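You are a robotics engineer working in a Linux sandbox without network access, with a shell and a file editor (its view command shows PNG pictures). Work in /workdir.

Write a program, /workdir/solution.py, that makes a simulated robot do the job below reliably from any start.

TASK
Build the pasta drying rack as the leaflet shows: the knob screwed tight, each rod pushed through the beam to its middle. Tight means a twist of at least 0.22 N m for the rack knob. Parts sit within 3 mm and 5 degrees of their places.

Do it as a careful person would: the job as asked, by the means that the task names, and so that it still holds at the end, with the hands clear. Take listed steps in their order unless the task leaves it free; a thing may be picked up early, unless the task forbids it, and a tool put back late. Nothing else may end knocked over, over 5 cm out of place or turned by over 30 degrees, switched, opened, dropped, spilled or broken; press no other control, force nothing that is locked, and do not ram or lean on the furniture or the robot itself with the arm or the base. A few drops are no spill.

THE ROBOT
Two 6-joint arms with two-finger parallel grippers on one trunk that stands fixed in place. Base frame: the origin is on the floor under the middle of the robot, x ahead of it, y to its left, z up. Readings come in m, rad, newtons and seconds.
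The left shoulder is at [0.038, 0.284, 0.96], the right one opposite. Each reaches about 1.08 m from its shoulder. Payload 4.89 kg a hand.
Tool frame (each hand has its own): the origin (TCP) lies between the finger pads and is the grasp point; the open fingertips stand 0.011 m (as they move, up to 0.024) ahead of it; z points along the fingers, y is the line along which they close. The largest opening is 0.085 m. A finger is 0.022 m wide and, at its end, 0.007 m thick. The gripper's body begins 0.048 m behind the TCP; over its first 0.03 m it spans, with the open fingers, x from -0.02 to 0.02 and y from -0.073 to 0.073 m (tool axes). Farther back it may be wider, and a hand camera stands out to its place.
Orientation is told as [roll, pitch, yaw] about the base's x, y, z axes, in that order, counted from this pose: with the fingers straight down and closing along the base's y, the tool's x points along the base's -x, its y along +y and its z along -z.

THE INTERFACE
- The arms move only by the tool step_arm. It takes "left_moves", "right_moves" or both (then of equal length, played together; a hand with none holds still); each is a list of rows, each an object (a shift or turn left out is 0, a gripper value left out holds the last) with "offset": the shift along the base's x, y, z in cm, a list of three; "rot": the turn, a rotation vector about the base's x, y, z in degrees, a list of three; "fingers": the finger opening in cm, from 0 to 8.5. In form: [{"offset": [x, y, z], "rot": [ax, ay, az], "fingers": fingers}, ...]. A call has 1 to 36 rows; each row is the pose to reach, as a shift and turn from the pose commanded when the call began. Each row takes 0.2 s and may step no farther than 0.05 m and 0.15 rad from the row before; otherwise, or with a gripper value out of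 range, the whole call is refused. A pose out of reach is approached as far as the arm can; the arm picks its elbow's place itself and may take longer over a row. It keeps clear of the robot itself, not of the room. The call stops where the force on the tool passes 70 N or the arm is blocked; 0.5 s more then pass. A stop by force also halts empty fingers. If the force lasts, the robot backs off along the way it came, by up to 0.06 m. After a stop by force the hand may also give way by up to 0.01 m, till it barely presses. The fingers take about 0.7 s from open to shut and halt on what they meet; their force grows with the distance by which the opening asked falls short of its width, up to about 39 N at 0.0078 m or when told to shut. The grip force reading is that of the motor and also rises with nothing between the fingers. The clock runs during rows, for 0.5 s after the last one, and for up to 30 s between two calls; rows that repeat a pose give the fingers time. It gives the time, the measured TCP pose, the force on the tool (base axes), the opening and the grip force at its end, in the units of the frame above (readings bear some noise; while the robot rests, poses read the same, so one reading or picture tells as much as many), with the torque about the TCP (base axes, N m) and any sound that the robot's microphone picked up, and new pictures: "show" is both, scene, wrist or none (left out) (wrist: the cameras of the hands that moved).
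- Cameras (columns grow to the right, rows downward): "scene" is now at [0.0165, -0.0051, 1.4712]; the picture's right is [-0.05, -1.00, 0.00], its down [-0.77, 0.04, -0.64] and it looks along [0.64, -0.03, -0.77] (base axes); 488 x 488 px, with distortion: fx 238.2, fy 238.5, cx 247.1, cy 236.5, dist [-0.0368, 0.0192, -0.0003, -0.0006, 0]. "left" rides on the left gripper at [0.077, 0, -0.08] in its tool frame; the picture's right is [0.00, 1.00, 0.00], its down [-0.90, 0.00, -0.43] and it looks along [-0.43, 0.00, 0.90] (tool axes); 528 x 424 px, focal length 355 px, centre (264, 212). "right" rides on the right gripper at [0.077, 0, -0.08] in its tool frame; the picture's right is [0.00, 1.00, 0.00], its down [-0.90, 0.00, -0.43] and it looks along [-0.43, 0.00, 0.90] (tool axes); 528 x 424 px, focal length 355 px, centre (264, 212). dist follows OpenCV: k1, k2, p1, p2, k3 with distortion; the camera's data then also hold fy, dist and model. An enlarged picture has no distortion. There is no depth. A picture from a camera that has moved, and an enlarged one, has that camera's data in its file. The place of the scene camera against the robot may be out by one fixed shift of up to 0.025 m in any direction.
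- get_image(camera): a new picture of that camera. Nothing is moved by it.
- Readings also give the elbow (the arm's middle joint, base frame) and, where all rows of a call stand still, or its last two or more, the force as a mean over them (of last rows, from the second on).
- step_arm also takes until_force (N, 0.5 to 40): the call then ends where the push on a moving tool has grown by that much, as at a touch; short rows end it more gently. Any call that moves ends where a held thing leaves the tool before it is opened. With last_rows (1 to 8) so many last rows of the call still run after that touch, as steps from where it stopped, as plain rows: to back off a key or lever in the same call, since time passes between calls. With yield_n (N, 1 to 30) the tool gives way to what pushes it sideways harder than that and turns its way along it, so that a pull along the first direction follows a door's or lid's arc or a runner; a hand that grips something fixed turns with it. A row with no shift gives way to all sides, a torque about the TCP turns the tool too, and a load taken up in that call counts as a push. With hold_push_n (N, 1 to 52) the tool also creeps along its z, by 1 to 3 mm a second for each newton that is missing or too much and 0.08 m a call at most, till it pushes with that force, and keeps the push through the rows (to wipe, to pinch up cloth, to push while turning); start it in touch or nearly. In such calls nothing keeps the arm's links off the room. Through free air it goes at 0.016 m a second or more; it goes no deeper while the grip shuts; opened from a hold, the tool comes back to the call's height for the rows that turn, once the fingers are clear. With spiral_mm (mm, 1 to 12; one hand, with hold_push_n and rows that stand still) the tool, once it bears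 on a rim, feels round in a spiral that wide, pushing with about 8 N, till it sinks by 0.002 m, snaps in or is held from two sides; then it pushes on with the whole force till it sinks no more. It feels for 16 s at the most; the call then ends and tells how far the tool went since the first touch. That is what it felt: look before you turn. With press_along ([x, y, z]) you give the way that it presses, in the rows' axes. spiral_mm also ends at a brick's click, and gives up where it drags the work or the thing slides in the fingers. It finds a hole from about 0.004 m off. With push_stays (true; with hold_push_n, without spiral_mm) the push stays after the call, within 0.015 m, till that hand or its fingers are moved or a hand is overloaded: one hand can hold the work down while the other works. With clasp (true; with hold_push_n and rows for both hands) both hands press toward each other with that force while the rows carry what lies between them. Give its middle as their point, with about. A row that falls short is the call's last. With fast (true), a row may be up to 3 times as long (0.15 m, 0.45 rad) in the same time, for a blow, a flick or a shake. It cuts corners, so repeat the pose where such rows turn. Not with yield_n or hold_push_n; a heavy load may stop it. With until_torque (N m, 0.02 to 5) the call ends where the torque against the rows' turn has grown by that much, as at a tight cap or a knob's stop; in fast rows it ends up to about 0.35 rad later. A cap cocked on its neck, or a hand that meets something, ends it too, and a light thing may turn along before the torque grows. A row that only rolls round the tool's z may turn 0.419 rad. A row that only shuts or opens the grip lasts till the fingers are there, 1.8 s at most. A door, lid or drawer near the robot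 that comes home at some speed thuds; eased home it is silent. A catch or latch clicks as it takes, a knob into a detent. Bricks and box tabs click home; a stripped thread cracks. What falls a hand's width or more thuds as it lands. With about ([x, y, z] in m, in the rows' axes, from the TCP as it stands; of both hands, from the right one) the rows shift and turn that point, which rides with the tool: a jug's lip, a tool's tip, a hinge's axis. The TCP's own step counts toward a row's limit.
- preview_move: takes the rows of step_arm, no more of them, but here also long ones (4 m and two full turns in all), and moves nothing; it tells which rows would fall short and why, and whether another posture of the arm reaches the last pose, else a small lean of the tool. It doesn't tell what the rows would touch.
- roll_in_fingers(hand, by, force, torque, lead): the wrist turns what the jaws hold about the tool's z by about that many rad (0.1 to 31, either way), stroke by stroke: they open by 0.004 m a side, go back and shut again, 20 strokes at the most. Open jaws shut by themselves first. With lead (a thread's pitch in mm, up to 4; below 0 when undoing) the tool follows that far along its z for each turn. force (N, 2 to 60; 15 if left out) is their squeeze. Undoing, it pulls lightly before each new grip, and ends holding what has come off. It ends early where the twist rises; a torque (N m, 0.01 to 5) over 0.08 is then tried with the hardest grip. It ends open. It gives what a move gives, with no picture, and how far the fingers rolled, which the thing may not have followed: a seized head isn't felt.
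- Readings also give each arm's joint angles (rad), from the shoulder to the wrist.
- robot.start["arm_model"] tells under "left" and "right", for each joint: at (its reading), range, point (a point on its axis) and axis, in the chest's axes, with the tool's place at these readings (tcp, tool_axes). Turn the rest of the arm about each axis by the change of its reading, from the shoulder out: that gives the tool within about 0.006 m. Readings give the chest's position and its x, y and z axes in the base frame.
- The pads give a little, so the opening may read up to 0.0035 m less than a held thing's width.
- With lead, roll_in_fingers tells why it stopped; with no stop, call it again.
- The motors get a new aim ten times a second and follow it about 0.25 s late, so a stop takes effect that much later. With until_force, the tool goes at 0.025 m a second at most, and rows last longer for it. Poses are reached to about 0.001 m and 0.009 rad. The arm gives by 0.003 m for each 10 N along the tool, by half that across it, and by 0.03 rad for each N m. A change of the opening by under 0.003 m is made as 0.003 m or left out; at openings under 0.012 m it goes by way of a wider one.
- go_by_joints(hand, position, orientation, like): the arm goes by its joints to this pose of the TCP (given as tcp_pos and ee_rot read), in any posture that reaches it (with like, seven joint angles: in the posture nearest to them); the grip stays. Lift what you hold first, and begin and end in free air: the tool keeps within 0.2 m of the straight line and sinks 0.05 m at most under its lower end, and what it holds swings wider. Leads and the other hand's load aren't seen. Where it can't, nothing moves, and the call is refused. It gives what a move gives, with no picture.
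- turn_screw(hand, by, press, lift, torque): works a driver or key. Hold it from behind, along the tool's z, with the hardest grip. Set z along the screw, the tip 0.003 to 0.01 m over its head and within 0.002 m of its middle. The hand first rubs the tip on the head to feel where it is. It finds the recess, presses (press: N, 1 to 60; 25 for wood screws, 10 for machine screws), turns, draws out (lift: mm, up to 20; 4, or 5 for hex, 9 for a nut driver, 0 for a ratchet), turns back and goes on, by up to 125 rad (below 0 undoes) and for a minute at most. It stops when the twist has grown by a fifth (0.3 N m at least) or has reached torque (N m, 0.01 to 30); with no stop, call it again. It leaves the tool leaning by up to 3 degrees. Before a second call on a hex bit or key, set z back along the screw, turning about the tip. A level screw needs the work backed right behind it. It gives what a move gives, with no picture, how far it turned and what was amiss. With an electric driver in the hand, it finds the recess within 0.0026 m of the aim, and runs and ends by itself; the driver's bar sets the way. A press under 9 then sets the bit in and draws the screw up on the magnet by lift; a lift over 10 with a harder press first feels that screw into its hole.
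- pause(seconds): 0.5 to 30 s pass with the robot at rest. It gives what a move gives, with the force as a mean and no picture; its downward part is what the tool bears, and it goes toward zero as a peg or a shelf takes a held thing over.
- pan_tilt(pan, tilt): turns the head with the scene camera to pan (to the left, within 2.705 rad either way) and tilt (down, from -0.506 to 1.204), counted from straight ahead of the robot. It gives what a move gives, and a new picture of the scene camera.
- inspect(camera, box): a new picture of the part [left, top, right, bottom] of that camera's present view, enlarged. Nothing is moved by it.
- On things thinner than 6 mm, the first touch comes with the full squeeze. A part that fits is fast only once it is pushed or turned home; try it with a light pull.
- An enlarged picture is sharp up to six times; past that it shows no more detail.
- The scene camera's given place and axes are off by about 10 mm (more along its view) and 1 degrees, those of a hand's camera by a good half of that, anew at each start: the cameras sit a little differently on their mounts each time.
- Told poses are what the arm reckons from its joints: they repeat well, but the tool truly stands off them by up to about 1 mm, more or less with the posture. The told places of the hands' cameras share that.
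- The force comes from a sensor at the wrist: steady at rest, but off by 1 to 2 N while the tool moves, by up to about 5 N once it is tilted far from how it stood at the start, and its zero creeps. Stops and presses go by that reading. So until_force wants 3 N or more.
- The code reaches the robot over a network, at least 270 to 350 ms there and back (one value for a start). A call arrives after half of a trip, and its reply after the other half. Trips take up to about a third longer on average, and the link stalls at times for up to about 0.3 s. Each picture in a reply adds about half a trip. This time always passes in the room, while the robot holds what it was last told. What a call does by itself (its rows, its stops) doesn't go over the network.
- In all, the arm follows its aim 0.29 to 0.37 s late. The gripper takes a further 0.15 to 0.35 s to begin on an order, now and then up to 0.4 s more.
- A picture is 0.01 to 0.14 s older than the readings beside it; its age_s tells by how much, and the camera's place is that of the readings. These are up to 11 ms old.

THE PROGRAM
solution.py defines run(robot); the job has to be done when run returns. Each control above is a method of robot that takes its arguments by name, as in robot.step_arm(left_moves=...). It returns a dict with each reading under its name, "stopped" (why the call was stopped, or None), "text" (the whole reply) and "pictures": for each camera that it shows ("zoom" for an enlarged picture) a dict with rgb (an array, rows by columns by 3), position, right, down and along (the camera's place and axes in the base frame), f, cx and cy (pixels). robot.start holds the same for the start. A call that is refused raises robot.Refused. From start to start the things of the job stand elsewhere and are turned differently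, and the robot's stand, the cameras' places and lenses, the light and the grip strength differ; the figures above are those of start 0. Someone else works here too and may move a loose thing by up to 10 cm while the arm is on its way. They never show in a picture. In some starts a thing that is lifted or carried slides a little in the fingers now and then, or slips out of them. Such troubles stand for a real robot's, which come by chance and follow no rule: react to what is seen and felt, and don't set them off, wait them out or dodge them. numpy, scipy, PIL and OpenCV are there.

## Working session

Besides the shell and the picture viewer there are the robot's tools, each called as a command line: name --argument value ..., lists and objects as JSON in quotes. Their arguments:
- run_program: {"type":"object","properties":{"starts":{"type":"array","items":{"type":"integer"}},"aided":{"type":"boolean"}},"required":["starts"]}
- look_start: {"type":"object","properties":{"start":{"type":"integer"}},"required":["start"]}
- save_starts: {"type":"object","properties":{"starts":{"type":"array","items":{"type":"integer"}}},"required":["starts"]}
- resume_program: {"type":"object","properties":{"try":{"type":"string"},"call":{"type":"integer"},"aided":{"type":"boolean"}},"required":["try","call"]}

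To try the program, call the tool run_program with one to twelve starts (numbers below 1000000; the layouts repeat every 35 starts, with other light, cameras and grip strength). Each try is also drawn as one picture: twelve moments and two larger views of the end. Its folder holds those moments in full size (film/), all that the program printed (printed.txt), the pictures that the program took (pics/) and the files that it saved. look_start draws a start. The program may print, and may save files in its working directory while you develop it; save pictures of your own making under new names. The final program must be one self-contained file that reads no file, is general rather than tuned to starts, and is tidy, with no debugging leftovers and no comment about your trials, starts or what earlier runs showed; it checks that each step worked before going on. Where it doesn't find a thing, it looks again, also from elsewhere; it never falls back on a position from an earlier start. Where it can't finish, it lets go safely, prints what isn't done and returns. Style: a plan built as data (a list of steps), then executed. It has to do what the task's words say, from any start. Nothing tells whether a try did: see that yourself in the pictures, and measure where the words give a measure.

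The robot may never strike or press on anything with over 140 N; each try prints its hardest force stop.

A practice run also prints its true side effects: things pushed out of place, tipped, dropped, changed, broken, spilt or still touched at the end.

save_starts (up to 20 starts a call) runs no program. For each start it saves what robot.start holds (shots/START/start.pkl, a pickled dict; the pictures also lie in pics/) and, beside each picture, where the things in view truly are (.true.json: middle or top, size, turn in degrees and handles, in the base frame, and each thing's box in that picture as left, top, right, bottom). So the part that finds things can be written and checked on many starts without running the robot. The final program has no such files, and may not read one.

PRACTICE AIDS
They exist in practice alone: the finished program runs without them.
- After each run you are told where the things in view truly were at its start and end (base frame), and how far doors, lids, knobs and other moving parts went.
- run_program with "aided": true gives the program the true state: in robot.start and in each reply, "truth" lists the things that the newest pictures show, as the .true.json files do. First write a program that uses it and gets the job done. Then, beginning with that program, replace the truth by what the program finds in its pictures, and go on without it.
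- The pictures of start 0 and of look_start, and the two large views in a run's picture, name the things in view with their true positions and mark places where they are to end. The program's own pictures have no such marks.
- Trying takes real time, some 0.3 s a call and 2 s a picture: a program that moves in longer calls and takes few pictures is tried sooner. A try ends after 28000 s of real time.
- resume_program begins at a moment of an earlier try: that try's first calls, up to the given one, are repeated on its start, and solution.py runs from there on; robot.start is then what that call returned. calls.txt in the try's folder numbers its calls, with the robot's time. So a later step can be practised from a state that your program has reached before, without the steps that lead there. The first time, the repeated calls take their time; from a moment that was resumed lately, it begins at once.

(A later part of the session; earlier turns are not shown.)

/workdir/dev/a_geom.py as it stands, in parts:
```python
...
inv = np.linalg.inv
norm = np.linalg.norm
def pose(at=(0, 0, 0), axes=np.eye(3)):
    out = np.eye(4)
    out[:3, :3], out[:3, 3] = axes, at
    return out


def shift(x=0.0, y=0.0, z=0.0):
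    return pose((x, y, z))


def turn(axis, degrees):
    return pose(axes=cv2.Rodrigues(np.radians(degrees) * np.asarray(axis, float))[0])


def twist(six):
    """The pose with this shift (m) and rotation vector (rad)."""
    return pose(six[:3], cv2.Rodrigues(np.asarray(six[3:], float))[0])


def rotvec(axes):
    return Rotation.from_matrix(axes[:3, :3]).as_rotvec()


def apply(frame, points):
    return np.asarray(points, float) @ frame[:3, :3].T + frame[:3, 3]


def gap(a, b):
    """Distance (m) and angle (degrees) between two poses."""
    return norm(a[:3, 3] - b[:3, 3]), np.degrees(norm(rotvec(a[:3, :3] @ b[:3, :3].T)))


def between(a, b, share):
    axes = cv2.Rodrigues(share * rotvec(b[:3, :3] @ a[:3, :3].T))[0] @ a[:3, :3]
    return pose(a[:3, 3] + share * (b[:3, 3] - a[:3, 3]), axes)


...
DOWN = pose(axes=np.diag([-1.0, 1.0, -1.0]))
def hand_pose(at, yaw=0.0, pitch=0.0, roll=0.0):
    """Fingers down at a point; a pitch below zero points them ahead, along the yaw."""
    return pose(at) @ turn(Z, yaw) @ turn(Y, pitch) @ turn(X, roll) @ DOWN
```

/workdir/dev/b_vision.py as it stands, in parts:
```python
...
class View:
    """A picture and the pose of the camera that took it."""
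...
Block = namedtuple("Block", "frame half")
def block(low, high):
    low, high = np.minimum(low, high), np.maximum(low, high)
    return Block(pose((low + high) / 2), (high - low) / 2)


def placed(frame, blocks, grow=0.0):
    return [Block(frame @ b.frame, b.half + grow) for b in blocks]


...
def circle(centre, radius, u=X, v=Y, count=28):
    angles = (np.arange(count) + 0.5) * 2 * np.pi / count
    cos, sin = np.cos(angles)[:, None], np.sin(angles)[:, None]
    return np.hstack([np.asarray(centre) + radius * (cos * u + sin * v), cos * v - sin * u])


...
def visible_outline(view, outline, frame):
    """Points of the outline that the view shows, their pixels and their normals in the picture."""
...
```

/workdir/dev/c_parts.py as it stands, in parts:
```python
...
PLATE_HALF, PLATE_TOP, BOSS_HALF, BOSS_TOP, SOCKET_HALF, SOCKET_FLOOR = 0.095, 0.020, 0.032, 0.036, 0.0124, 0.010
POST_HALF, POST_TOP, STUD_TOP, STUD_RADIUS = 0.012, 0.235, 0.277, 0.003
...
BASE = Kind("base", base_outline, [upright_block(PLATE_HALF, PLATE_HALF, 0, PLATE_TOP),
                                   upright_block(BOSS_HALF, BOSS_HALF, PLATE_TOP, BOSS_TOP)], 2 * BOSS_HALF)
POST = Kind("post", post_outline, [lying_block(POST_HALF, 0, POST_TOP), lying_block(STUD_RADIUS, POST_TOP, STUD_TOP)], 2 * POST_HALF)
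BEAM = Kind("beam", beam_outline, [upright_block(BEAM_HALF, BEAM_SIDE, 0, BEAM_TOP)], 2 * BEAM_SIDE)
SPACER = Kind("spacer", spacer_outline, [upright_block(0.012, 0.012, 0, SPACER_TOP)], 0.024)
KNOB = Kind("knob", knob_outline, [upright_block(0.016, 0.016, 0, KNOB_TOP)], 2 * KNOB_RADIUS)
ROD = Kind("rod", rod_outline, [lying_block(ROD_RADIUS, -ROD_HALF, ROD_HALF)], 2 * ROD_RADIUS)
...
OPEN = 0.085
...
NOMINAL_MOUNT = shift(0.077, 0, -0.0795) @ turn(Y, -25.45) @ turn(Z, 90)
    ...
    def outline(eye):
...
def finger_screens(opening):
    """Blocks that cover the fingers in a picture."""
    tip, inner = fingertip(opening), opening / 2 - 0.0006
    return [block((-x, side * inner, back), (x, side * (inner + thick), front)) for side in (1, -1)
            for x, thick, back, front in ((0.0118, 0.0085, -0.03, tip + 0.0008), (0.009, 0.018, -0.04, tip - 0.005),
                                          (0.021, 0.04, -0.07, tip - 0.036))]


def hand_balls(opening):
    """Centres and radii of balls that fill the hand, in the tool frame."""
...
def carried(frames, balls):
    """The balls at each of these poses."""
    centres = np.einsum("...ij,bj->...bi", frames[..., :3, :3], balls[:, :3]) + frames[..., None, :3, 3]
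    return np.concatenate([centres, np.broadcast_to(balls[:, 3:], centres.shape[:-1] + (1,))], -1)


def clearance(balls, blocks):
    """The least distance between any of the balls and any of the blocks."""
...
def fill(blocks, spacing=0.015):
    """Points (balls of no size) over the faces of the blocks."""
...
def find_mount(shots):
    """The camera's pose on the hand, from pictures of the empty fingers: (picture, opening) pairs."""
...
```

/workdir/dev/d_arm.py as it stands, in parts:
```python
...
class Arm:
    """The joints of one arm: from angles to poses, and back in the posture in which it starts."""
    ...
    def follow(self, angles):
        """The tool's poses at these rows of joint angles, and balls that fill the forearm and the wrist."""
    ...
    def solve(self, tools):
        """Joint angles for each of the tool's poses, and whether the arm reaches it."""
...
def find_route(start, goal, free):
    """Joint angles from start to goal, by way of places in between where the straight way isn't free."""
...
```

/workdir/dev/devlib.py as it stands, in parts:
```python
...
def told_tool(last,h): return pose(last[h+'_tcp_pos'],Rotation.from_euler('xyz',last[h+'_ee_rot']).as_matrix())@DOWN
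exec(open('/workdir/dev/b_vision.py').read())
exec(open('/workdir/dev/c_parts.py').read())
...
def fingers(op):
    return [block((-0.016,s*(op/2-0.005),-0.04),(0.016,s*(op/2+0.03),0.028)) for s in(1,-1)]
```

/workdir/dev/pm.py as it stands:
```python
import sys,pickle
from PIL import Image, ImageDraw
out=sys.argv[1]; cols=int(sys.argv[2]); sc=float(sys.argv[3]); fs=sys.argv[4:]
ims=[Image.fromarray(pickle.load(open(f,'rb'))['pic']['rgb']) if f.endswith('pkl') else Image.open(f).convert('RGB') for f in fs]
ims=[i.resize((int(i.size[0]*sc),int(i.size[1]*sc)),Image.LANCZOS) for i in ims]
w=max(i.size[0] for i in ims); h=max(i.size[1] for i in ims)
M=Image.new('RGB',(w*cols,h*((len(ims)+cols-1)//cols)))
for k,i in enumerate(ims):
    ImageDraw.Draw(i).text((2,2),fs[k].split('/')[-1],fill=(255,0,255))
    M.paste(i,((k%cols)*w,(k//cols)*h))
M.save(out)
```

```bash
cd /workdir/dev; cat > e_hand.py <<'E'


class Trouble(Exception):
    """Something didn't go as it should."""


class Thing:
    def __init__(self, kind, at):
        self.kind, self.pose = kind, at

    @property
    def blocks(self):
        return placed(self.pose, self.kind.blocks)


def camera_pose(picture):
    axes = np.array([picture["right"], picture["down"], picture["along"]]).T
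    return pose(picture["position"], Rotation.from_matrix(axes).as_matrix())


def steps_between(a, b, step):
    distance, angle = gap(a, b)
    count = int(max(distance / step, angle / min(6.0, 300 * step))) + 1
    return [between(a, b, (k + 1) / count) for k in range(count)]


class Hand:
    """One arm with its gripper and camera. Its poses count as the camera's told place has them."""

    def __init__(self, robot, readings, side):
        self.robot, self.readings, self.side = robot, readings, side
        self.arm = Arm(readings["arm_model"][side], readings["chest position"])
        self.mount, self.offset, self.aim = NOMINAL_MOUNT, np.eye(4), self.told
        self.held, self.grip = None, None

    def call(self, control, **arguments):
        reply = getattr(self.robot, control)(**arguments)
        self.readings.update(reply)
        return reply

    def read(self, name):
        return np.array(self.readings[f"{self.side}_{name}"])

    @property
    def told(self):
        return pose(self.read("tcp_pos"), Rotation.from_euler("xyz", self.read("ee_rot")).as_matrix()) @ DOWN

    @property
    def tool(self):
        return self.told @ self.offset

    @property
    def target(self):
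        return self.aim @ self.offset

    @property
    def opening(self):
        return float(np.clip(self.read("opening"), 0, OPEN))

    @property
    def angles(self):
        return self.read("joint angles")[self.arm.joints]

    def blocks(self):
        """Blocks round this arm, for the other one to keep away from."""
        tools, balls = self.arm.follow(self.angles[None])
        out = [Block(pose(ball[:3]), np.full(3, 0.055)) for ball in balls[0]]
        out += placed(tools[0], [block((-0.045, -0.045, -0.25), (0.1, 0.045, -0.07)), block((-0.02, -0.075, -0.08), (0.02, 0.075, -0.02)),
                                 block((-0.012, -self.opening / 2 - 0.02, -0.02), (0.012, self.opening / 2 + 0.02, 0.024))])
        return out + (placed(tools[0] @ self.grip, self.held.kind.blocks) if self.held else [])

    def room(self, angles, opening, blocks, load=None):
        """How far the arm, the hand and its load keep from the blocks at each row of joint angles."""
        tools, arm = self.arm.follow(angles)
        balls = hand_balls(opening) if load is None else np.vstack([hand_balls(opening), load])
        hand = carried(tools, balls)
        apart = norm(hand[:, 5:, None, :3] - arm[:, None, :8, :3], axis=-1) - hand[:, 5:, None, 3]
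        return np.minimum(clearance(np.concatenate([arm, hand], 1), blocks), apart.min((1, 2)) - 0.04)

    def fits(self, tools, opening, blocks, margin, load=None):
        """Which of these poses the hand reaches with room to spare."""
        angles, good = self.arm.solve(tools)
        if good.any():
            good[good] = self.room(angles[good], opening, blocks, load) > margin
        return good

    def play(self, tools, opening=None, **options):
        """Takes the tool through these poses, a row each. Returns why it stopped short, if it did."""
        for first in range(0, len(tools), 26):
            way = [tool @ inv(self.offset) for tool in tools[first:first + 26]]
            rows = [{"offset": (100 * (to[:3, 3] - self.aim[:3, 3])).tolist(),
                     "rot": np.degrees(rotvec(to @ inv(self.aim))).tolist()} for to in way]
            if opening is not None:
                rows[0]["fingers"] = 100 * opening
            stopped = self.call("step_arm", **{f"{self.side}_moves": rows}, **options)["stopped"]
            if stopped:
                fine = [p for a, b in zip([self.aim] + way, way) for p in steps_between(a, b, 0.0002)]
                self.aim = min(fine, key=lambda p: norm(p[:3, 3] - self.read("tcp_pos")))
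            else:
                self.aim = way[-1]
            distance, angle = gap(self.aim, self.told)
            if distance > 0.012 or angle > 4:
                self.aim, stopped = self.told, stopped or "fell short"
            if stopped:
                return stopped
        return None

    def straight(self, goal, step=0.02, rest=0, **options):
        return self.play(steps_between(self.target, goal, step) + [goal] * rest, **options)

    def travel(self, goal, blocks, opening=None):
        """Goes to a pose by a way that keeps clear of the blocks."""
        (end,), (reached,) = self.arm.solve([goal])
        if not reached:
            raise Trouble(f"the {self.side} arm doesn't reach there")
        load = fill(placed(self.grip, self.held.kind.blocks), 0.025) if self.held else None
        widest = max(self.opening, opening or 0)
        start = self.angles
        least = self.room(np.array([start, end]), widest, blocks, load) - 0.002
        if least[1] < 0:
            raise Trouble(f"there is no room for the {self.side} hand")

        def spaced(a, b):
            return np.linspace(a, b, 2 + int(norm(b - a) / 0.02))

        def free(a, b):
            angles = spaced(a, b)
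            needed = np.minimum(least[0] + 0.05 * norm(angles - start, axis=1), least[1] + 0.05 * norm(angles - end, axis=1))
            return (np.all((angles > self.arm.low - 0.07) & (angles < self.arm.high + 0.07))
                    and np.all(self.room(angles, widest, blocks, load) > np.minimum(needed, 0.03)))

        way = find_route(start, end, free)
        if way is None:
            raise Trouble(f"the {self.side} arm finds no way")
        rows = []
        for a, b in zip(way, way[1:]):
            tools = self.arm.follow(spaced(a, b))[0]
            spans = np.array([gap(p, q) for p, q in zip(tools, tools[1:])]) / (0.035, 6.0)
            count = int(spans.max() * len(spans)) + 1
            rows += [*self.arm.follow(np.linspace(a, b, count + 1)[1:])[0], tools[-1]]
        stopped = self.play(rows[:-2] + [goal] * 3, opening)
        if stopped:
            raise Trouble(f"the {self.side} arm was stopped on its way: {stopped}")

    def set_fingers(self, opening):
        self.call("step_arm", **{f"{self.side}_moves": [{"fingers": 100 * opening}]})

    def settle(self, goal, point=(0, 0, 0), tolerance=0.00025):
        """Corrects the aim till the tool stands at the goal; most of all this point of its frame."""
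        self.straight(goal, rest=2)
        for _ in range(4):
            miss = apply(goal, point) - apply(self.tool, point)
            if norm(miss) < tolerance:
                break
            self.play([pose(0.9 * miss) @ self.target] * 3)

    def picture(self, box=None):
        if box is None:
            return self.call("get_image", camera=self.side)["pictures"][self.side]
        return self.call("inspect", camera=self.side, box=[int(b) for b in box])["pictures"]["zoom"]

    def calibrate(self):
        """Finds how the camera sits on the hand, from pictures of the empty fingers."""
        shots = []
        for opening, close_up in ((0.06, False), (0.04, True), (0.025, True), (OPEN, False)):
            self.call("step_arm", **{f"{self.side}_moves": [{"fingers": 100 * opening}] * 7})
            if not shots:
                self.lens = self.picture()
            height, width = self.lens["rgb"].shape[:2]
            box = (width / 4, height / 2, 3 * width / 4, height) if close_up else None
            shots.append((self.picture(box) if shots else self.lens, self.opening))
        self.mount, support = find_mount(shots)
        return support

    def look(self, points=None):
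        """A view from the hand's camera; if points are given, enlarged to just hold them."""
        box = None
        if points is not None:
            whole = View(self.lens, self.tool @ self.mount)
            pixels = np.clip(whole.pixels(points), 0, whole.size)
            share = np.clip(np.max((pixels.max(0) - pixels.min(0) + 12) / whole.size), 0.2, 1)
            corner = np.clip((pixels.max(0) + pixels.min(0) - share * whole.size) / 2, 0, (1 - share) * whole.size)
            box = np.r_[corner, corner + share * whole.size] if share < 0.9 else None
        picture = self.picture(box)
        tool = camera_pose(picture) @ inv(NOMINAL_MOUNT)
        self.offset = inv(self.told) @ tool
        return View(picture, tool @ self.mount, tool, placed(tool, finger_screens(self.opening)))
E
cat > build.py <<'E'
"""usage: build.py out files... [--state ckpt]"""
import sys,base64,zlib
args=sys.argv[1:]
state=None
if '--state' in args:
    k=args.index('--state'); state=args[k+1]; args=args[:k]+args[k+2:]
s=''.join(open('/workdir/dev/'+f).read() for f in args)
if state: s+='\nSTATE=%r\n'%base64.b64encode(zlib.compress(open(state,'rb').read())).decode()
open('/workdir/solution.py','w').write(s)
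compile(s,'solution.py','exec')
E
cat > x_log.py <<'E'


# ---- dev harness
import pickle, base64, zlib, time, os
np.set_printoptions(precision=4, suppress=True, linewidth=200)
STATE = None
DEV = dict(calls=0, pics=0, truth={}, rods=[])
def log(*a):
    with open('log.txt', 'a') as f: print(f"[{DEV['calls']}]", *a, file=f)
def P6(T):
    return 'mm %s deg %s' % (np.round(T[:3, 3] * 1000, 2), np.round(np.degrees(rotvec(T)), 2))
_call = Hand.call
def call(self, control, **kw):
    r = _call(self, control, **kw)
    DEV['calls'] += 1
    for t in r.get('truth') or []: DEV['truth'][t['name']] = t
    rods = [t for t in r.get('truth') or [] if t['name'] == 'drying rod']
    if rods: DEV['rods'] = rods
    if control not in ('get_image', 'inspect'):
        opts = {k: (len(v) if 'moves' in k else v) for k, v in kw.items()}
        extra = [l for l in r['text'].split('\n') if not l.startswith(('left_', 'right_', 'clock', 'chest', 'head', 'truth'))]
        log('   ', control, opts, 't', r.get('clock'), 'at', self.read('tcp_pos'), 'F', self.read('wrist_force'), 'M', self.read('torque'), 'o', self.read('opening'), self.read('grip_force'), r['stopped'] or '', *extra)
    return r
Hand.call = call
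def draw(view, outline, frame, img, col, scale):
    for p in visible_outline(view, outline, frame)[1]:
        cv2.circle(img, tuple(int(k) for k in np.round(((p + 0.5) * scale - 0.5) * 8)), 6, col, -1, cv2.LINE_AA, 3)
_fit = fit
def fit(outline, views, guess, freedom, reach=0.003, carriers=None, centre=None):
    f = _fit(outline, views, guess, freedom, reach, carriers, centre)
    v = views[-1]; o = outline[-1] if isinstance(outline, list) else outline; c = carriers[-1] if carriers else np.eye(4)
    img = cv2.resize(v.rgb.clip(0, 255).astype(np.uint8), None, fx=1.5, fy=1.5, interpolation=cv2.INTER_CUBIC)
    draw(v, o, c @ guess, img, (0, 255, 255), 1.5); draw(v, o, c @ f.pose, img, (255, 0, 255), 1.5)
    DEV['pics'] += 1
    name = f"f{DEV['calls']:03d}_{DEV['pics']:03d}_{o.__name__[:-8]}"
    cv2.imwrite(name + '.jpg', img[..., ::-1])
    log('  fit', name, 'support %.2f' % f.support, f.count, 'moved', P6(inv(guess) @ f.pose))
    return f
_look = Hand.look
def look(self, points=None):
    v = _look(self, points)
    pickle.dump(dict(rgb=v.rgb.astype(np.uint8), f=v.f, cx=v.centre[0] + 0.5, cy=v.centre[1] + 0.5, camera=v.camera, tool=v.tool, opening=self.opening,
                     side=self.side, grip=self.grip, truth=dict(DEV['truth'])), open(f"v{DEV['calls']:03d}.pkl", 'wb'))
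    return v
Hand.look = look
E
cat > x_exp1.py <<'E'

def truth_pose(name):
    t = DEV['truth'][name]; c = np.array(t['centre'])
    if name == 'rack post': return pose(c) @ turn(Z, t['yaw'] + 90) @ shift(x=-STUD_TOP / 2)
    return pose((c[0], c[1], 0.74)) @ turn(Z, t['yaw'])
TABLE = 0.74
class W: pass
def save(w, name):
    d = dict(calls=DEV['calls'], things={k: t.pose for k, t in w.things.items()}, readings={k: v for k, v in w.L.readings.items() if k not in ('pictures', 'truth')}, extra=w.extra, truth=DEV['truth'], rods=DEV['rods'],
             hands={h.side: dict(mount=h.mount, offset=h.offset, aim=h.aim, grip=h.grip, lens={**h.lens, 'rgb': np.zeros_like(h.lens['rgb'])}, held=next((k for k, t in w.things.items() if t is h.held), None)) for h in (w.L, w.R)})
    pickle.dump(d, open(f'ck_{name}.pkl', 'wb')); log('checkpoint', name, DEV['calls'])
KINDS = dict(base=BASE, post=POST, beam=BEAM, spacer=SPACER, knob=KNOB)
def start(robot):
    w = W(); w.extra = {}
    if STATE:
        d = pickle.loads(zlib.decompress(base64.b64decode(STATE))); DEV.update(calls=d['calls'], truth=d['truth'], rods=d['rods'])
        rd = d['readings']; w.extra = d['extra']
        w.things = {k: Thing(KINDS.get(k, ROD), p) for k, p in d['things'].items()}
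        w.L, w.R = Hand(robot, rd, 'left'), Hand(robot, rd, 'right')
        for h in (w.L, w.R):
            h.__dict__.update(d['hands'][h.side]); h.held = w.things.get(h.held)
        return w
    rd = dict(robot.start)
    for t in rd['truth']: DEV['truth'][t['name']] = t
    DEV['rods'] = [t for t in rd['truth'] if t['name'] == 'drying rod']
    w.L, w.R = Hand(robot, rd, 'left'), Hand(robot, rd, 'right')
    w.things = {k: Thing(KINDS[k], truth_pose(n)) for k, n in dict(base='pasta rack base', post='rack post', beam='rack beam', spacer='spacer ring', knob='rack knob').items()}
    for k, t in enumerate(DEV['rods']): w.things[f'rod{k}'] = Thing(ROD, pose(t['centre']) @ turn(Z, t['yaw'] + 90))
    return w
def obstacles(w, h, *without):
    o = w.R if h is w.L else w.L
    out = [block((0.55, -1, 0.6), (1.4, 1, TABLE)), block((1.13, -1, 0.6), (1.4, 1, 1.3))] + o.blocks()
    return out + [b for t in w.things.values() if t is not h.held and t is not o.held and t not in without for b in t.blocks]
def grasp_at(part, kind, x, z, pitch, yaw, floor):
    tool = part @ hand_pose((x, 0, z), yaw, pitch)
    balls = carried(tool, hand_balls(kind.width))
    return tool @ shift(z=(np.min(balls[:, 2] - balls[:, 3]) - floor) / -tool[2, 2])
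def corners(t, grow=0.008): return fill(placed(t.pose, t.kind.blocks, grow), 0.05)[:, :3]
def screens(w, v, *without):
    v.screens += [b for t in w.things.values() if t not in without for b in t.blocks]; return v
def locate(w, h, t, reach=0.004):
    v = screens(w, h.look(corners(t)), t)
    f = fit(t.kind.outline, [v], t.pose, (0.005, 0.005, 0.0005, 0.1, 0.1, 0 if t.kind in (SPACER, KNOB) else 2), reach)
    t.pose = f.pose; log('located', t.kind.name, P6(t.pose)); return f
def in_hand(w, h, reach=0.002):
    t = h.held; t.pose = h.tool @ h.grip
    v = h.look(corners(t, 0.004))
    f = fit(t.kind.outline, [v], h.grip, (0.002, 0.0003, 0.002, 0.3, 2, 0.3), reach, [v.tool])
    log('in hand', t.kind.name, P6(f.pose)); return f, v
def pick(w, h, t, x, z, pitch, yaw, floor, opening, hover=0.07):
    h.travel(grasp_at(t.pose, t.kind, x, z, pitch, yaw, floor) @ shift(z=-hover), obstacles(w, h), OPEN)
    locate(w, h, t)
    g = grasp_at(t.pose, t.kind, x, z, pitch, yaw, floor)
    h.straight(g @ shift(z=-0.035), opening=opening)
    s = h.straight(g, rest=2, until_force=6)
    log('grasp miss', P6(inv(g) @ h.tool), s)
    h.set_fingers(0)
    log('closed miss', P6(inv(g) @ h.tool))
    m = inv(t.pose) @ h.tool @ inv(inv(t.pose) @ g)
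    h.held, h.grip = t, inv(g) @ t.pose @ inv(twist([m[0, 3], 0, m[2, 3], 0, rotvec(m)[1], 0]))
    log('grip', P6(h.grip))
    in_hand(w, h)
def lift(w, h, dz): h.straight(shift(z=dz) @ h.target, 0.012)
def release(w, h, opening, back=0.06):
    t = h.held; t.pose = h.tool @ h.grip; h.held = h.grip = None
    h.set_fingers(opening); h.straight(h.target @ shift(z=-back))
def put(w, h, place, opening):
    t = h.held
    h.travel(shift(z=0.05) @ place @ inv(h.grip), obstacles(w, h))
    in_hand(w, h)
    h.straight(shift(z=0.008) @ place @ inv(h.grip))
    s = h.straight(shift(z=-0.004) @ place @ inv(h.grip), 0.002, until_force=4)
    log('put', s, P6(inv(place) @ h.tool @ h.grip))
    release(w, h, opening); t.pose = place
def stage1(w):
    L, R, T = w.L, w.R, w.things
    for h, sg in ((R, -1), (L, 1)):
        h.travel(hand_pose((0.70, sg * 0.5, 0.9), 0, 20), obstacles(w, h))
        log('mount', h.calibrate(), P6(inv(NOMINAL_MOUNT) @ h.mount))
    R.travel(hand_pose((0.55, -0.45, 1.0)), obstacles(w, R))
    save(w, 'cal')
    pick(w, L, T['post'], 0.11, 0, 0, 0, TABLE + 0.003, 0.045)
    lift(w, L, 0.06)
    put(w, L, pose((0.66, 0.50, TABLE + 0.012)) @ turn(Z, -10), 0.045)
    pick(w, L, T['base'], 0, 0.028, 0, 0, TABLE + 0.0225, OPEN)
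    lift(w, L, 0.06)
    put(w, L, pose((0.74, -0.02, TABLE)) @ turn(Z, -50), OPEN)
    locate(w, L, T['base'])
    pick(w, L, T['post'], 0.08, 0, 45, 0, TABLE + 0.003, 0.045)
    lift(w, L, 0.06)
    seat = T['base'].pose @ shift(z=BOSS_TOP) @ turn(Y, -90)
    L.travel(shift(z=0.03) @ seat @ inv(L.grip), obstacles(w, L))
    L.straight(shift(z=0.012) @ seat @ inv(L.grip), rest=3)
    f, v = in_hand(w, L)
    locate(w, L, T['base'])
    save(w, 'hover')
E
cat > x_run.py <<'E'
def run(robot):
    w = start(robot)
    stage1(w)
E
python build.py a_geom.py b_vision.py c_parts.py d_arm.py e_hand.py x_log.py x_exp1.py x_run.py
```

```text
(no output)
```

run_program --starts '[0]' --aided true

```text
start 0: the program crashed; ended at 90 s after 46 calls; force stops 0; side effects: none; picture: runs/008_start0/film.png
truly, at the start (base frame, m): pasta rack base middle [0.76, -0.092, 0.758], turned -21.0 degrees; rack post middle [0.839, 0.074, 0.752], turned -92.0 degrees; rack beam middle [0.704, 0.268, 0.755], turned 105.0 degrees; spacer ring middle [0.847, 0.205, 0.744], turned -158.0 degrees; drying rod middle [0.841, -0.351, 0.757], turned -25.0 degrees; drying rod middle [0.878, -0.368, 0.757], turned -25.0 degrees; drying rod middle [0.914, -0.385, 0.757], turned -25.0 degrees; drying rod middle [0.95, -0.402, 0.757], turned -25.0 degrees; drying rod middle [0.986, -0.419, 0.757], turned -25.0 degrees; drying rod middle [1.022, -0.436, 0.757], turned -25.0 degrees; rack knob middle [0.796, 0.165, 0.753], turned -165.0 degrees
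truly, at the end (base frame, m): pasta rack base middle [0.74, -0.021, 0.758], turned -50.0 degrees; rack beam middle [0.704, 0.268, 0.755], turned 105.0 degrees; spacer ring middle [0.847, 0.205, 0.744], turned -158.0 degrees; drying rod middle [0.841, -0.351, 0.757], turned -25.0 degrees; drying rod middle [0.878, -0.368, 0.757], turned -25.0 degrees; drying rod middle [0.914, -0.385, 0.757], turned -25.0 degrees; drying rod middle [0.95, -0.402, 0.757], turned -25.0 degrees; drying rod middle [0.986, -0.419, 0.757], turned -25.0 degrees; drying rod middle [1.022, -0.436, 0.757], turned -25.0 degrees; rack knob middle [0.796, 0.165, 0.753], turned -165.0 degrees; rod rest middle [0.932, -0.394, 0.748], turned -115.0 degrees; leaflet middle [1.193, -0.003, 0.873], turned -96.0 degrees
Traceback (most recent call last):
  File "solution.py", line 889, in run
    stage1(w)
    ~~~~~~^^^
  File "solution.py", line 879, in stage1
    pick(w, L, T['post'], 0.08, 0, 45, 0, TABLE + 0.003, 0.045)
    ~~~~^^^^^^^^^^^^^^^^^^^^^^^^^^^^^^^^^^^^^^^^^^^^^^^^^^^^^^^
  File "solution.py", line 841, in pick
    h.travel(grasp_at(t.pose, t.kind, x, z, pitch, yaw, floor) @ shift(z=-hover), obstacles(w, h), OPEN)
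    ~~~~~~~~^^^^^^^^^^^^^^^^^^^^^^^^^^^^^^^^^^^^^^^^^^^^^^^^^^^^^^^^^^^^^^^^^^^^^^^^^^^^^^^^^^^^^^^^^^^^
  File "solution.py", line 673, in travel
    raise Trouble(f"the {self.side} arm doesn't reach there")
<run_path>.Trouble: the left arm doesn't reach there
```

```bash
cd /workdir; cut -c1-260 runs/008_start0/log.txt; head -5 runs/008_start0/calls.txt; python dev/pm.py pics/m.png 3 0.66 runs/008_start0/f*_{post,base}.jpg
```

```text
[1]     step_arm {'right_moves': 11} t 3.0 at [ 0.7002 -0.5     0.8999] F [-0.6  0.7  0.1] M [-0.12 -0.09  0.05] o 0.0851 0.1  right joints allow a turn about the tool's z of: [3.316, -2.793]
[2]     step_arm {'right_moves': 7} t 5.8 at [ 0.7002 -0.4999  0.9   ] F [-0.5  0.7  0.1] M [-0.12 -0.07  0.05] o 0.0605 0.1  right joints allow a turn about the tool's z of: [3.316, -2.793]
[4]     step_arm {'right_moves': 7} t 9.0 at [ 0.7002 -0.4999  0.9   ] F [-0.4  1.   0.1] M [-0.15 -0.07  0.07] o 0.04 0.1  right joints allow a turn about the tool's z of: [3.316, -2.793]
[6]     step_arm {'right_moves': 7} t 12.2 at [ 0.7002 -0.4999  0.9   ] F [-0.4  0.9 -0.1] M [-0.14 -0.05  0.06] o 0.0252 0.2  right joints allow a turn about the tool's z of: [3.316, -2.793]
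[8]     step_arm {'right_moves': 7} t 15.8 at [ 0.7002 -0.4999  0.9   ] F [-0.4  0.9  0.4] M [-0.15 -0.07  0.07] o 0.0851 0.1  right joints allow a turn about the tool's z of: [3.316, -2.793]
[9]   fit f009_001_ support 1.00 260 moved mm [-0.1   0.61  0.05] deg [-0.27  0.67  0.4 ]
[9]   fit f009_002_ support 1.00 1028 moved mm [ 0.44  0.01 -0.54] deg [-0.01 -0.12  0.03]
[9] mount 0.9970817120622568 mm [ 0.69 -1.73 -4.41] deg [-0.55 -0.07 -0.51]
[10]     step_arm {'left_moves': 14} t 21.1 at [0.6999 0.4999 0.8993] F [-1.2  0.5  0.6] M [-0.09 -0.21  0.02] o 0.0851 0.0  left joints allow a turn about the tool's z of: [2.793, -3.316]
[11]     step_arm {'left_moves': 7} t 23.9 at [0.6999 0.4998 0.8994] F [-1.4  0.8  0.9] M [-0.13 -0.25  0.04] o 0.0605 0.0  left joints allow a turn about the tool's z of: [2.793, -3.316]
[13]     step_arm {'left_moves': 7} t 27.1 at [0.6999 0.4998 0.8994] F [-1.4  0.3  0.9] M [-0.06 -0.24  0.01] o 0.0403 0.1  left joints allow a turn about the tool's z of: [2.793, -3.316]
[15]     step_arm {'left_moves': 7} t 30.4 at [0.6999 0.4998 0.8994] F [-1.1  0.5  0.6] M [-0.09 -0.19  0.03] o 0.0252 0.0  left joints allow a turn about the tool's z of: [2.793, -3.316]
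[17]     step_arm {'left_moves': 7} t 34.1 at [0.6999 0.4998 0.8994] F [-1.6  0.5  0.6] M [-0.08 -0.25  0.01] o 0.0851 0.0  left joints allow a turn about the tool's z of: [2.793, -3.316]
[18]   fit f018_003_ support 1.00 260 moved mm [-0.15  0.19  0.5 ] deg [-0.36 -0.26  0.4 ]
[18]   fit f018_004_ support 1.00 1032 moved mm [ 0.14 -0.03 -0.2 ] deg [-0.06 -0.11 -0.12]
[18] mount 1.0 mm [-2.94  3.49 -2.57] deg [ 0.37 -0.25 -0.43]
[19]     step_arm {'right_moves': 8} t 38.3 at [ 0.5499 -0.4499  1.0005] F [ 0.2 -0.1 -0.1] M [ 0.01  0.02 -0.01] o 0.0851 0.1  right joints allow a turn about the tool's z of: [3.316, -2.618]
[19] checkpoint cal 19
[20]     step_arm {'left_moves': 17} t 42.6 at [0.8107 0.0745 0.8368] F [-0.6 -0.1  0.3] M [ 0.01 -0.07  0.01] o 0.0851 0.1  left joints allow a turn about the tool's z of: [3.142, -2.793]
[21]   fit f021_005_post support 1.00 256 moved mm [ 1.22  0.44 -0.68] deg [-0.    0.04  0.27]
[21] located post mm [701.82  79.23 751.32] deg [-0.    0.04 -1.73]
[22]     step_arm {'left_moves': 2} t 45.1 at [0.8116 0.0748 0.8015] F [-0.4 -0.3  0.7] M [ 0.05 -0.06  0.  ] o 0.0451 0.0  left joints allow a turn about the tool's z of: [3.142, -2.793]
[23]     step_arm {'left_moves': 4, 'until_force': 6} t 47.8 at [0.8112 0.0749 0.7664] F [-0.4 -0.1  0.7] M [ 0.01 -0.04  0.01] o 0.0448 0.1  left joints allow a turn about the tool's z of: [3.142, -2.793]
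[23] grasp miss mm [0.48 0.01 0.35] deg [0.2  0.14 0.13] None
[24]     step_arm {'left_moves': 1} t 49.6 at [0.8112 0.0749 0.7666] F [-0.4 -0.2  0.6] M [ 0.04 -0.09  0.  ] o 0.0241 39.0  left joints allow a turn about the tool's z of: [3.142, -2.793]
[24] closed miss mm [0.48 0.01 0.15] deg [0.2  0.14 0.13]
[24] grip mm [109.49   0.    15.88] deg [  0.   179.86  -0.  ]
[25]   fit f025_006_post support 1.00 107 moved mm [ 0.   -0.24 -0.16] deg [ 0.04 -0.22  0.11]
[25] in hand post mm [109.49  -0.24  16.05] deg [  0.17 179.65  -0.07]
[26]     step_arm {'left_moves': 6} t 52.3 at [0.8115 0.0748 0.8259] F [ 0.  -0.2 -1.6] M [0.01 0.02 0.  ] o 0.0241 38.7  left joints allow a turn about the tool's z of: [3.142, -2.793]
[27]     step_arm {'left_moves': 19} t 57.1 at [0.7674 0.4805 0.8165] F [-0.3 -0.4 -0.6] M [ 0.06 -0.04  0.  ] o 0.0241 38.6  left joints allow a turn about the tool's z of: [2.618, -3.491]
[28]   fit f028_007_post support 0.98 107 moved mm [ 0.   -0.03 -0.48] deg [ 0.01 -0.12  0.04]
[28] in hand post mm [109.49  -0.03  16.36] deg [  0.06 179.74  -0.01]
[29]     step_arm {'left_moves': 3} t 59.1 at [0.7678 0.4805 0.7752] F [-0.1 -0.2 -0.3] M [0.04 0.   0.02] o 0.0241 38.5  left joints allow a turn about the tool's z of: [2.618, -3.491]
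[30]     step_arm {'left_moves': 7, 'until_force': 4} t 61.6 at [0.7679 0.4804 0.7668] F [0.2 0.3 1.2] M [-0.01 -0.02 -0.02] o 0.0241 39.1 stopped in row 7 (left hand): the force on the tool changed by as much as was asked; the commanded pose now lies on the r
[30] put stopped in row 7 (left hand): the force on the tool changed by as much as was asked; the commanded pose now lies on the row's line, as far along as the tool got mm [ 0.33 -0.38 -0.74] deg [-0.16 -0.15  0.32]
[31]     step_arm {'left_moves': 1} t 63.2 at [0.7678 0.4803 0.7668] F [0.  0.2 0.2] M [-0.03 -0.02  0.  ] o 0.0451 0.1  left joints allow a turn about the tool's z of: [2.618, -3.491]
[32]     step_arm {'left_moves': 4} t 65.0 at [0.7678 0.4802 0.8268] F [ 0.  -0.3  0.2] M [ 0.04 -0.01  0.  ] o 0.0451 0.1  left joints allow a turn about the tool's z of: [2.618, -3.491]
[33]     step_arm {'left_moves': 21} t 70.1 at [ 0.7594 -0.0922  0.8495] F [0.1 0.  0.2] M [0.01 0.01 0.01] o 0.0851 0.1  left joints allow a turn about the tool's z of: [3.142, -2.793]
[34]   fit f034_008_base support 1.00 234 moved mm [-0.09  0.59 -0.42] deg [-0.04  0.06  0.48]
[34] located base mm [760.13 -91.42 739.58] deg [ -0.03   0.07 -20.52]
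[35]     step_arm {'left_moves': 2} t 71.9 at [ 0.7602 -0.0923  0.8151] F [-0.7 -0.3  0.2] M [ 0.05 -0.1   0.03] o 0.0851 0.1  left joints allow a turn about the tool's z of: [3.142, -2.793]
[36]     step_arm {'left_moves': 4, 'until_force': 6} t 74.8 at [ 0.76   -0.0927  0.7795] F [ 0.1 -0.2  0.8] M [0.02 0.01 0.02] o 0.0851 0.1  left joints allow a turn about the tool's z of: [3.142, -2.793]
[36] grasp miss mm [-0.1  -0.44  0.74] deg [0.02 0.05 0.27] None
[37]     step_arm {'left_moves': 1} t 77.1 at [ 0.7601 -0.0925  0.7798] F [-0.5 -0.7  1.3] M [ 0.49 -0.36  0.07] o 0.0641 38.5  left joints allow a turn about the tool's z of: [3.142, -2.793]
[37] closed miss mm [-0.12 -0.22  0.44] deg [0.02 0.16 0.27]
[37] grip mm [ 0.   -0.   40.47] deg [ -0.   179.84  -0.  ]
[38]   fit f038_009_base support 0.99 134 moved mm [ 0.19 -0.02  0.28] deg [-0.06 -0.03  0.11]
[38] in hand base mm [-0.19 -0.02 40.19] deg [  0.18 179.8    0.09]
[39]     step_arm {'left_moves': 5} t 79.6 at [ 0.7604 -0.0921  0.8399] F [-0.5  0.  -5.9] M [-0.01 -0.07 -0.01] o 0.0641 38.1  left joints allow a turn about the tool's z of: [3.142, -2.793]
[40]     step_arm {'left_moves': 7} t 82.0 at [ 0.7393 -0.021   0.8299] F [-0.6 -0.6 -5.4] M [ 0.1  -0.08  0.01] o 0.0641 38.2  left joints allow a turn about the tool's z of: [2.443, -3.491]
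[41]   fit f041_010_base support 0.93 134 moved mm [ 0.18 -0.02  0.26] deg [-0.08 -0.01  0.13]
[41] in hand base mm [-0.18 -0.02 40.2 ] deg [  0.2  179.82   0.12]
[42]     step_arm {'left_moves': 3} t 84.1 at [ 0.7398 -0.021   0.7874] F [-0.2 -0.2 -5.4] M [ 0.04 -0.01  0.  ] o 0.0641 38.1  left joints allow a turn about the tool's z of: [2.443, -3.491]
[43]     step_arm {'left_moves': 7, 'until_force': 4} t 86.3 at [ 0.7399 -0.0209  0.7798] F [-0.1 -0.3 -4.8] M [ 0.05 -0.04  0.  ] o 0.0641 38.2 stopped in row 7 (left hand): the force on the tool changed by as much as was asked; the commanded pose now lies on
[43] put stopped in row 7 (left hand): the force on the tool changed by as much as was asked; the commanded pose now lies on the row's line, as far along as the tool got mm [ 0.17  0.01 -0.17] deg [-0.1  -0.14 -0.23]
[44]     step_arm {'left_moves': 1} t 87.9 at [ 0.74   -0.0209  0.7799] F [-0.1  0.2  0. ] M [-0.02 -0.02 -0.01] o 0.0851 0.1  left joints allow a turn about the tool's z of: [2.443, -3.491]
[45]     step_arm {'left_moves': 3} t 89.4 at [ 0.7401 -0.0208  0.8401] F [-0.2 -0.2 -0.6] M [ 0.04 -0.04  0.  ] o 0.0851 0.1  left joints allow a turn about the tool's z of: [2.443, -3.491]
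[46]   fit f046_011_base support 1.00 234 moved mm [ 0.22  0.05 -0.37] deg [-0.05  0.05 -0.04]
[46] located base mm [740.18 -20.14 739.63] deg [ -0.03   0.07 -50.04]
1 3.0 s step_arm
2 5.8 s step_arm
3 6.2 s get_image
4 9.0 s step_arm
5 9.3 s inspect
```

View /workdir/pics/m.png

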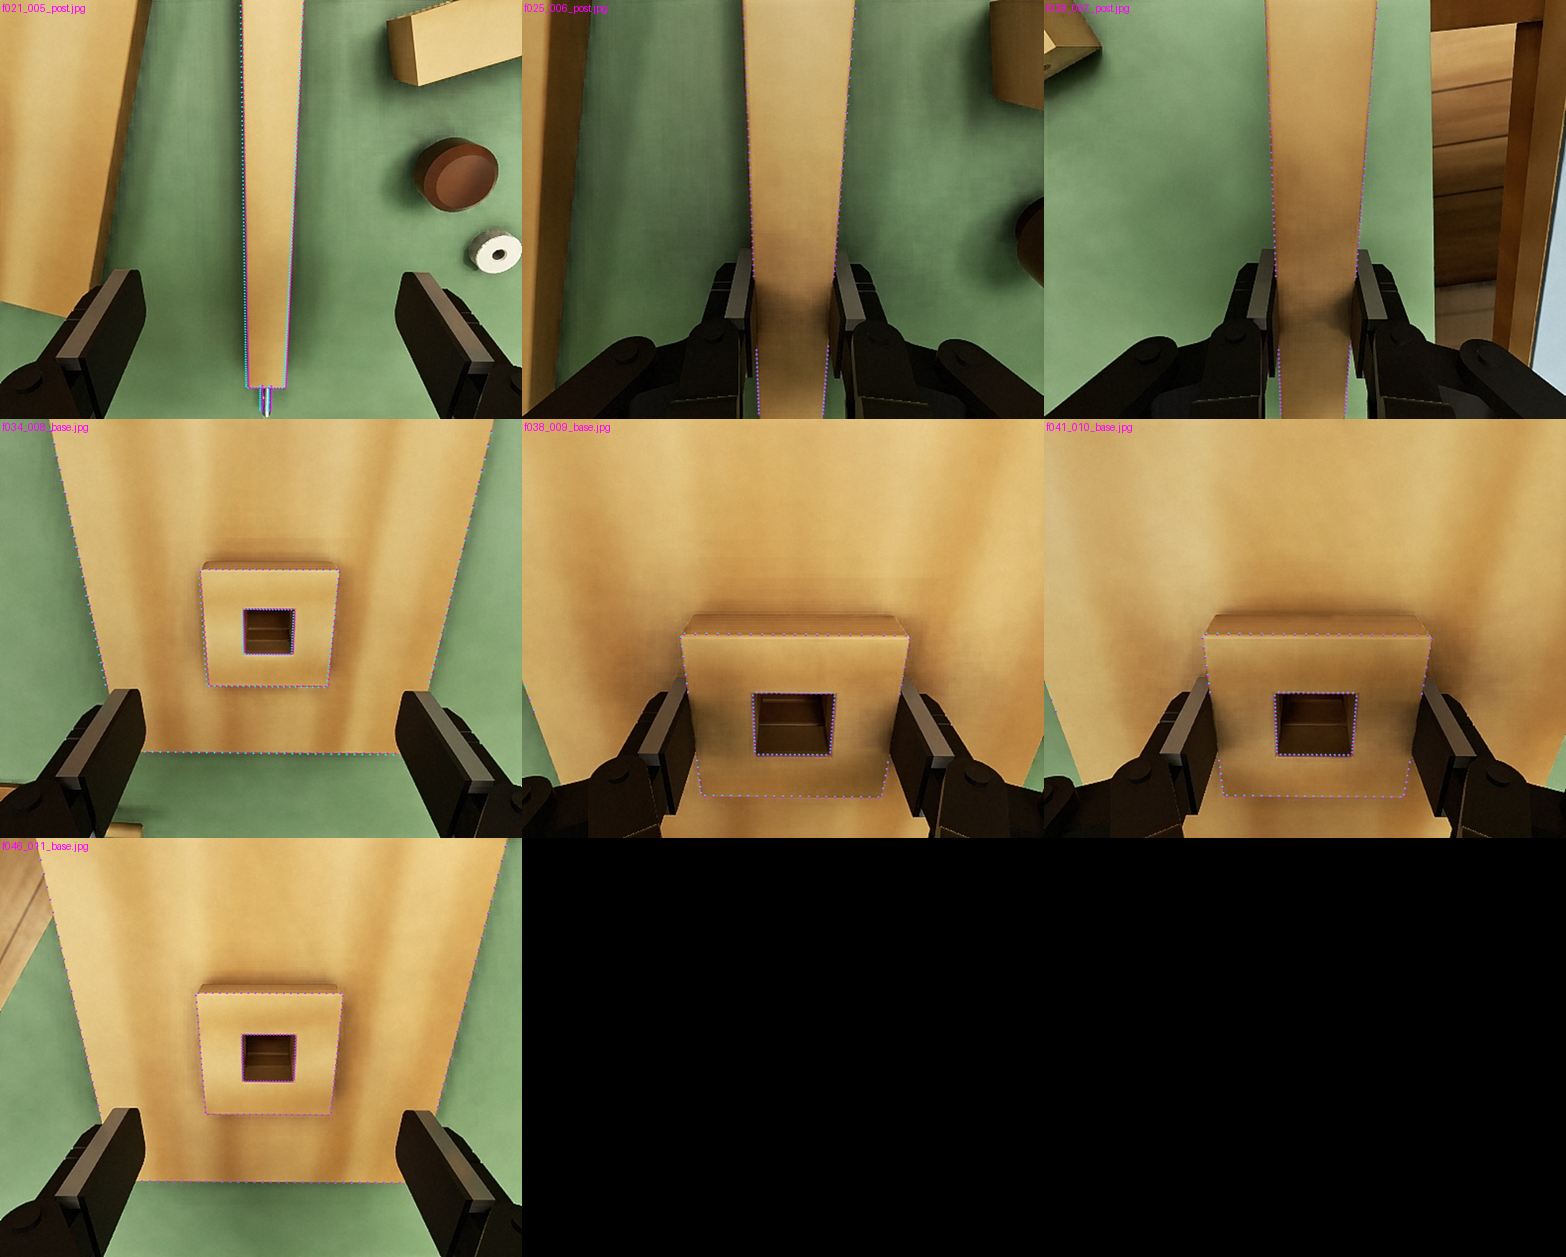

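```bash
cd /workdir; ls -l --time-style=full-iso runs/008_start0 | awk '{print $7,$9}' | sort | head -50; ls -l --time-style=full-iso runs/008_start0/pics | awk '{print $7,$9}' | grep png| sort | head -50; cd dev; cat > t_reach.py <<'E'
from devlib import *
exec(open('d_arm.py').read()); exec(open('e_hand.py').read())
def grasp_at(part, kind, x, z, pitch, yaw, floor):
    tool = part @ hand_pose((x, 0, z), yaw, pitch)
    balls = carried(tool, hand_balls(kind.width))
    return tool @ shift(z=(np.min(balls[:, 2] - balls[:, 3]) - floor) / -tool[2, 2])
d=load('../shots/0/start.pkl')
L=Hand(None,d,'left')
tab=[block((0.55,-1,0.6),(1.4,1,0.74))]
for pitch in (45,35):
  print('pitch',pitch,'max x of post middle, rows: heading of stud, columns y')
  for yaw in range(-180,180,15):
    row=[]
    for y in (0,0.1,0.2,0.3,0.4,0.5):
        xs=np.arange(0.6,1.1,0.01)
        P=np.array([pose((x,y,0.752))@turn(Z,yaw)@shift(x=-0.138) for x in xs])
        G=P@(inv(P[0])@grasp_at(P[0],POST,0.08,0,pitch,0,0.743))
        ok=L.fits(G,0.045,tab,0.001)&L.fits(G@shift(z=-0.05),0.045,tab,0.001)&L.fits(shift(z=0.05)@G,0.045,tab,0.001)
        row.append('%.2f'%xs[ok].max() if ok.any() else ' -- ')
    print('%5d'%yaw,*row)
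E
python t_reach.py
```

```text
 
00:00:00.000000000 calls.txt
00:00:00.000000000 film.png
00:00:00.870863808 v038.pkl
00:00:00.894802415 f038_009_base.jpg
00:00:13.171224446 v041.pkl
00:00:13.194878673 f041_010_base.jpg
00:00:29.222069586 pics
00:00:29.232894504 v046.pkl
00:00:29.269462050 f046_011_base.jpg
00:00:29.271427951 log.txt
00:00:29.272432567 printed.txt
00:00:58.920433817 film
23:57:43.843762178 solution.py
23:58:13.636032138 f009_001_.jpg
23:58:13.703958906 f009_002_.jpg
23:58:45.753041669 f018_003_.jpg
23:58:45.823593020 f018_004_.jpg
23:58:50.951779278 ck_cal.pkl
23:58:58.001833530 v021.pkl
23:58:58.036045315 f021_005_post.jpg
23:59:08.413917148 v025.pkl
23:59:08.436429157 f025_006_post.jpg
23:59:25.838305671 v028.pkl
23:59:25.861044257 f028_007_post.jpg
23:59:48.389090570 v034.pkl
23:59:48.422933174 f034_008_base.jpg
00:00:00.000000000 000_left.png
00:00:00.000000000 000_right.png
00:00:00.000000000 000_scene.png
00:00:00.000000000 004_right.png
00:00:00.000000000 006_zoom.png
00:00:00.000000000 009_zoom.png
00:00:00.000000000 011_right.png
00:00:00.000000000 015_left.png
00:00:00.000000000 018_zoom.png
00:00:00.000000000 020_zoom.png
00:00:00.000000000 023_left.png
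00:00:00.000000000 027_left.png
00:00:00.000000000 032_left.png
00:00:00.000000000 036_left.png
00:00:00.000000000 044_left.png
00:00:00.000000000 049_left.png
00:00:00.000000000 052_left.png
00:00:00.000000000 059_left.png
pitch 45 max x of post middle, rows: heading of stud, columns y
 -180 0.96 0.95  --   --  0.68 1.06
 -165 0.95 0.99 1.03 1.05  --   -- 
 -150 0.92 0.98 1.01 1.04 1.05 1.05
 -135 0.90 0.95 0.99 1.02 1.03 1.04
 -120 0.86 0.93 0.97 1.00 1.01 1.02
 -105 0.81 0.88 0.93 0.97 0.99 1.00
  -90 0.75 0.83 0.88 0.93 0.95 0.97
  -75 0.70 0.78 0.84 0.88 0.91 0.92
  -60 0.66 0.74 0.79 0.84 0.86 0.88
  -45 0.65 0.71 0.77 0.80 0.83 0.84
  -30 0.64 0.70 0.75 0.78 0.80 0.81
  -15 0.65 0.71 0.74 0.77 0.78 0.79
    0 0.67 0.72 0.75 0.77 0.78 0.77
   15 0.70 0.74 0.77 0.78 0.78 0.77
   30 0.74 0.77 0.79 0.80 0.80 0.78
   45 0.79 0.82 0.83 0.83 0.83 0.81
   60 0.84 0.86 0.87 0.87 0.86 0.84
   75 0.89 0.91 0.92 0.92 0.91 0.88
   90 0.92 0.95 0.97 0.97 0.96 0.93
  105 0.95 0.98 1.00 1.00 1.00 0.98
  120 0.96 1.00 1.02 1.03 1.03 1.01
  135 0.97 1.01 1.03 1.04 1.05 1.04
  150 0.97 1.01 1.04 1.05 1.06 1.05
  165 0.61  --   --  1.06 1.06 1.06
pitch 35 max x of post middle, rows: heading of stud, columns y
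 -180 0.94 0.99  --   --  0.71 1.04
 -165 0.93 0.98 1.01 1.03  --   -- 
 -150 0.91 0.96 1.00 1.02 1.03 1.03
 -135 0.89 0.95 0.98 1.01 1.02 1.02
 -120 0.87 0.92 0.96 0.99 1.01 1.01
 -105 0.83 0.89 0.94 0.97 0.99 0.99
  -90 0.79 0.85 0.90 0.94 0.96 0.97
  -75 0.75 0.82 0.87 0.90 0.93 0.94
  -60 0.72 0.79 0.84 0.87 0.89 0.91
  -45 0.71 0.77 0.82 0.85 0.87 0.88
  -30 0.70 0.76 0.80 0.83 0.85 0.85
  -15 0.71 0.76 0.80 0.82 0.83 0.83
    0 0.73 0.77 0.80 0.82 0.83 0.83
   15 0.75 0.79 0.81 0.83 0.83 0.83
   30 0.78 0.81 0.83 0.85 0.84 0.83
   45 0.81 0.84 0.86 0.87 0.87 0.85
   60 0.85 0.88 0.90 0.90 0.89 0.88
   75 0.88 0.92 0.93 0.93 0.93 0.91
   90 0.91 0.94 0.96 0.97 0.96 0.94
  105 0.93 0.96 0.98 0.99 0.99 0.98
  120 0.94 0.98 1.00 1.01 1.01 1.00
  135 0.95 0.99 1.01 1.03 1.03 1.02
  150 0.95 0.99 1.02 1.03 1.04 1.03
  165 0.63  --   --  1.04 1.04 1.04
```

```bash
cd /workdir/dev; python - <<'E'
s=open('x_exp1.py').read()
s=s.replace("""    save(w, 'cal')
""","""    save(w, 'cal')
def stage2(w):
    L, R, T = w.L, w.R, w.things
""")
s=s.replace("pose((0.66, 0.50, TABLE + 0.012)) @ turn(Z, -10)","pose((0.93, 0.47, TABLE + 0.012)) @ turn(Z, -95)")
s=s.replace("""    locate(w, L, T['base'])
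    pick(w, L, T['post'], 0.08""","""    save(w, 'moved')
    pick(w, L, T['post'], 0.08""")
s=s.replace("hover=0.07","hover=0.06")
open('x_exp1.py','w').write(s)
s=open('x_log.py').read()
s=s.replace("'chest', 'head', 'truth'))]","'chest', 'head', 'truth', 'left joints', 'right joints', 'stopped'))]").replace("r['stopped'] or ''","(r['stopped'] or '')[:75]")
open('x_log.py','w').write(s)
E
cat > x_run.py <<'E'
def run(robot):
    w = start(robot)
    stage2(w)
E
cat > b.sh <<'E'
cd /workdir/dev; python build.py a_geom.py b_vision.py c_parts.py d_arm.py e_hand.py x_log.py x_exp1.py x_run.py --state ../runs/$1; python -c "import pickle;print(pickle.load(open('../runs/$1','rb'))['calls'])"; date
E
sh b.sh 008_start0/ck_cal.pkl
```

```text
19
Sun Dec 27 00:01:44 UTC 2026
```

resume_program --try "008_start0" --call 19 --aided true

```text
start 0: the program ran to its end; ended at 112 s after 37 calls; force stops 0; side effects: pr post is still touched; picture: runs/009_start0/film.png
truly, at the start (base frame, m): pasta rack base middle [0.76, -0.092, 0.758], turned -21.0 degrees; rack post middle [0.839, 0.074, 0.752], turned -92.0 degrees; rack beam middle [0.704, 0.268, 0.755], turned 105.0 degrees; spacer ring middle [0.847, 0.205, 0.744], turned -158.0 degrees; drying rod middle [0.841, -0.351, 0.757], turned -25.0 degrees; drying rod middle [0.878, -0.368, 0.757], turned -25.0 degrees; drying rod middle [0.914, -0.385, 0.757], turned -25.0 degrees; drying rod middle [0.95, -0.402, 0.757], turned -25.0 degrees; drying rod middle [0.986, -0.419, 0.757], turned -25.0 degrees; drying rod middle [1.022, -0.436, 0.757], turned -25.0 degrees; rack knob middle [0.796, 0.165, 0.753], turned -165.0 degrees
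truly, at the end (base frame, m): pasta rack base middle [0.74, -0.021, 0.758], turned -50.0 degrees; rack post middle [0.74, -0.019, 0.928], turned -140.0 degrees; rack beam middle [0.704, 0.268, 0.755], turned 105.0 degrees; drying rod middle [0.841, -0.351, 0.757], turned -25.0 degrees; drying rod middle [0.878, -0.368, 0.757], turned -25.0 degrees; drying rod middle [0.914, -0.385, 0.757], turned -25.0 degrees; drying rod middle [0.95, -0.402, 0.757], turned -25.0 degrees; drying rod middle [0.986, -0.419, 0.757], turned -25.0 degrees; drying rod middle [1.022, -0.436, 0.757], turned -25.0 degrees
```

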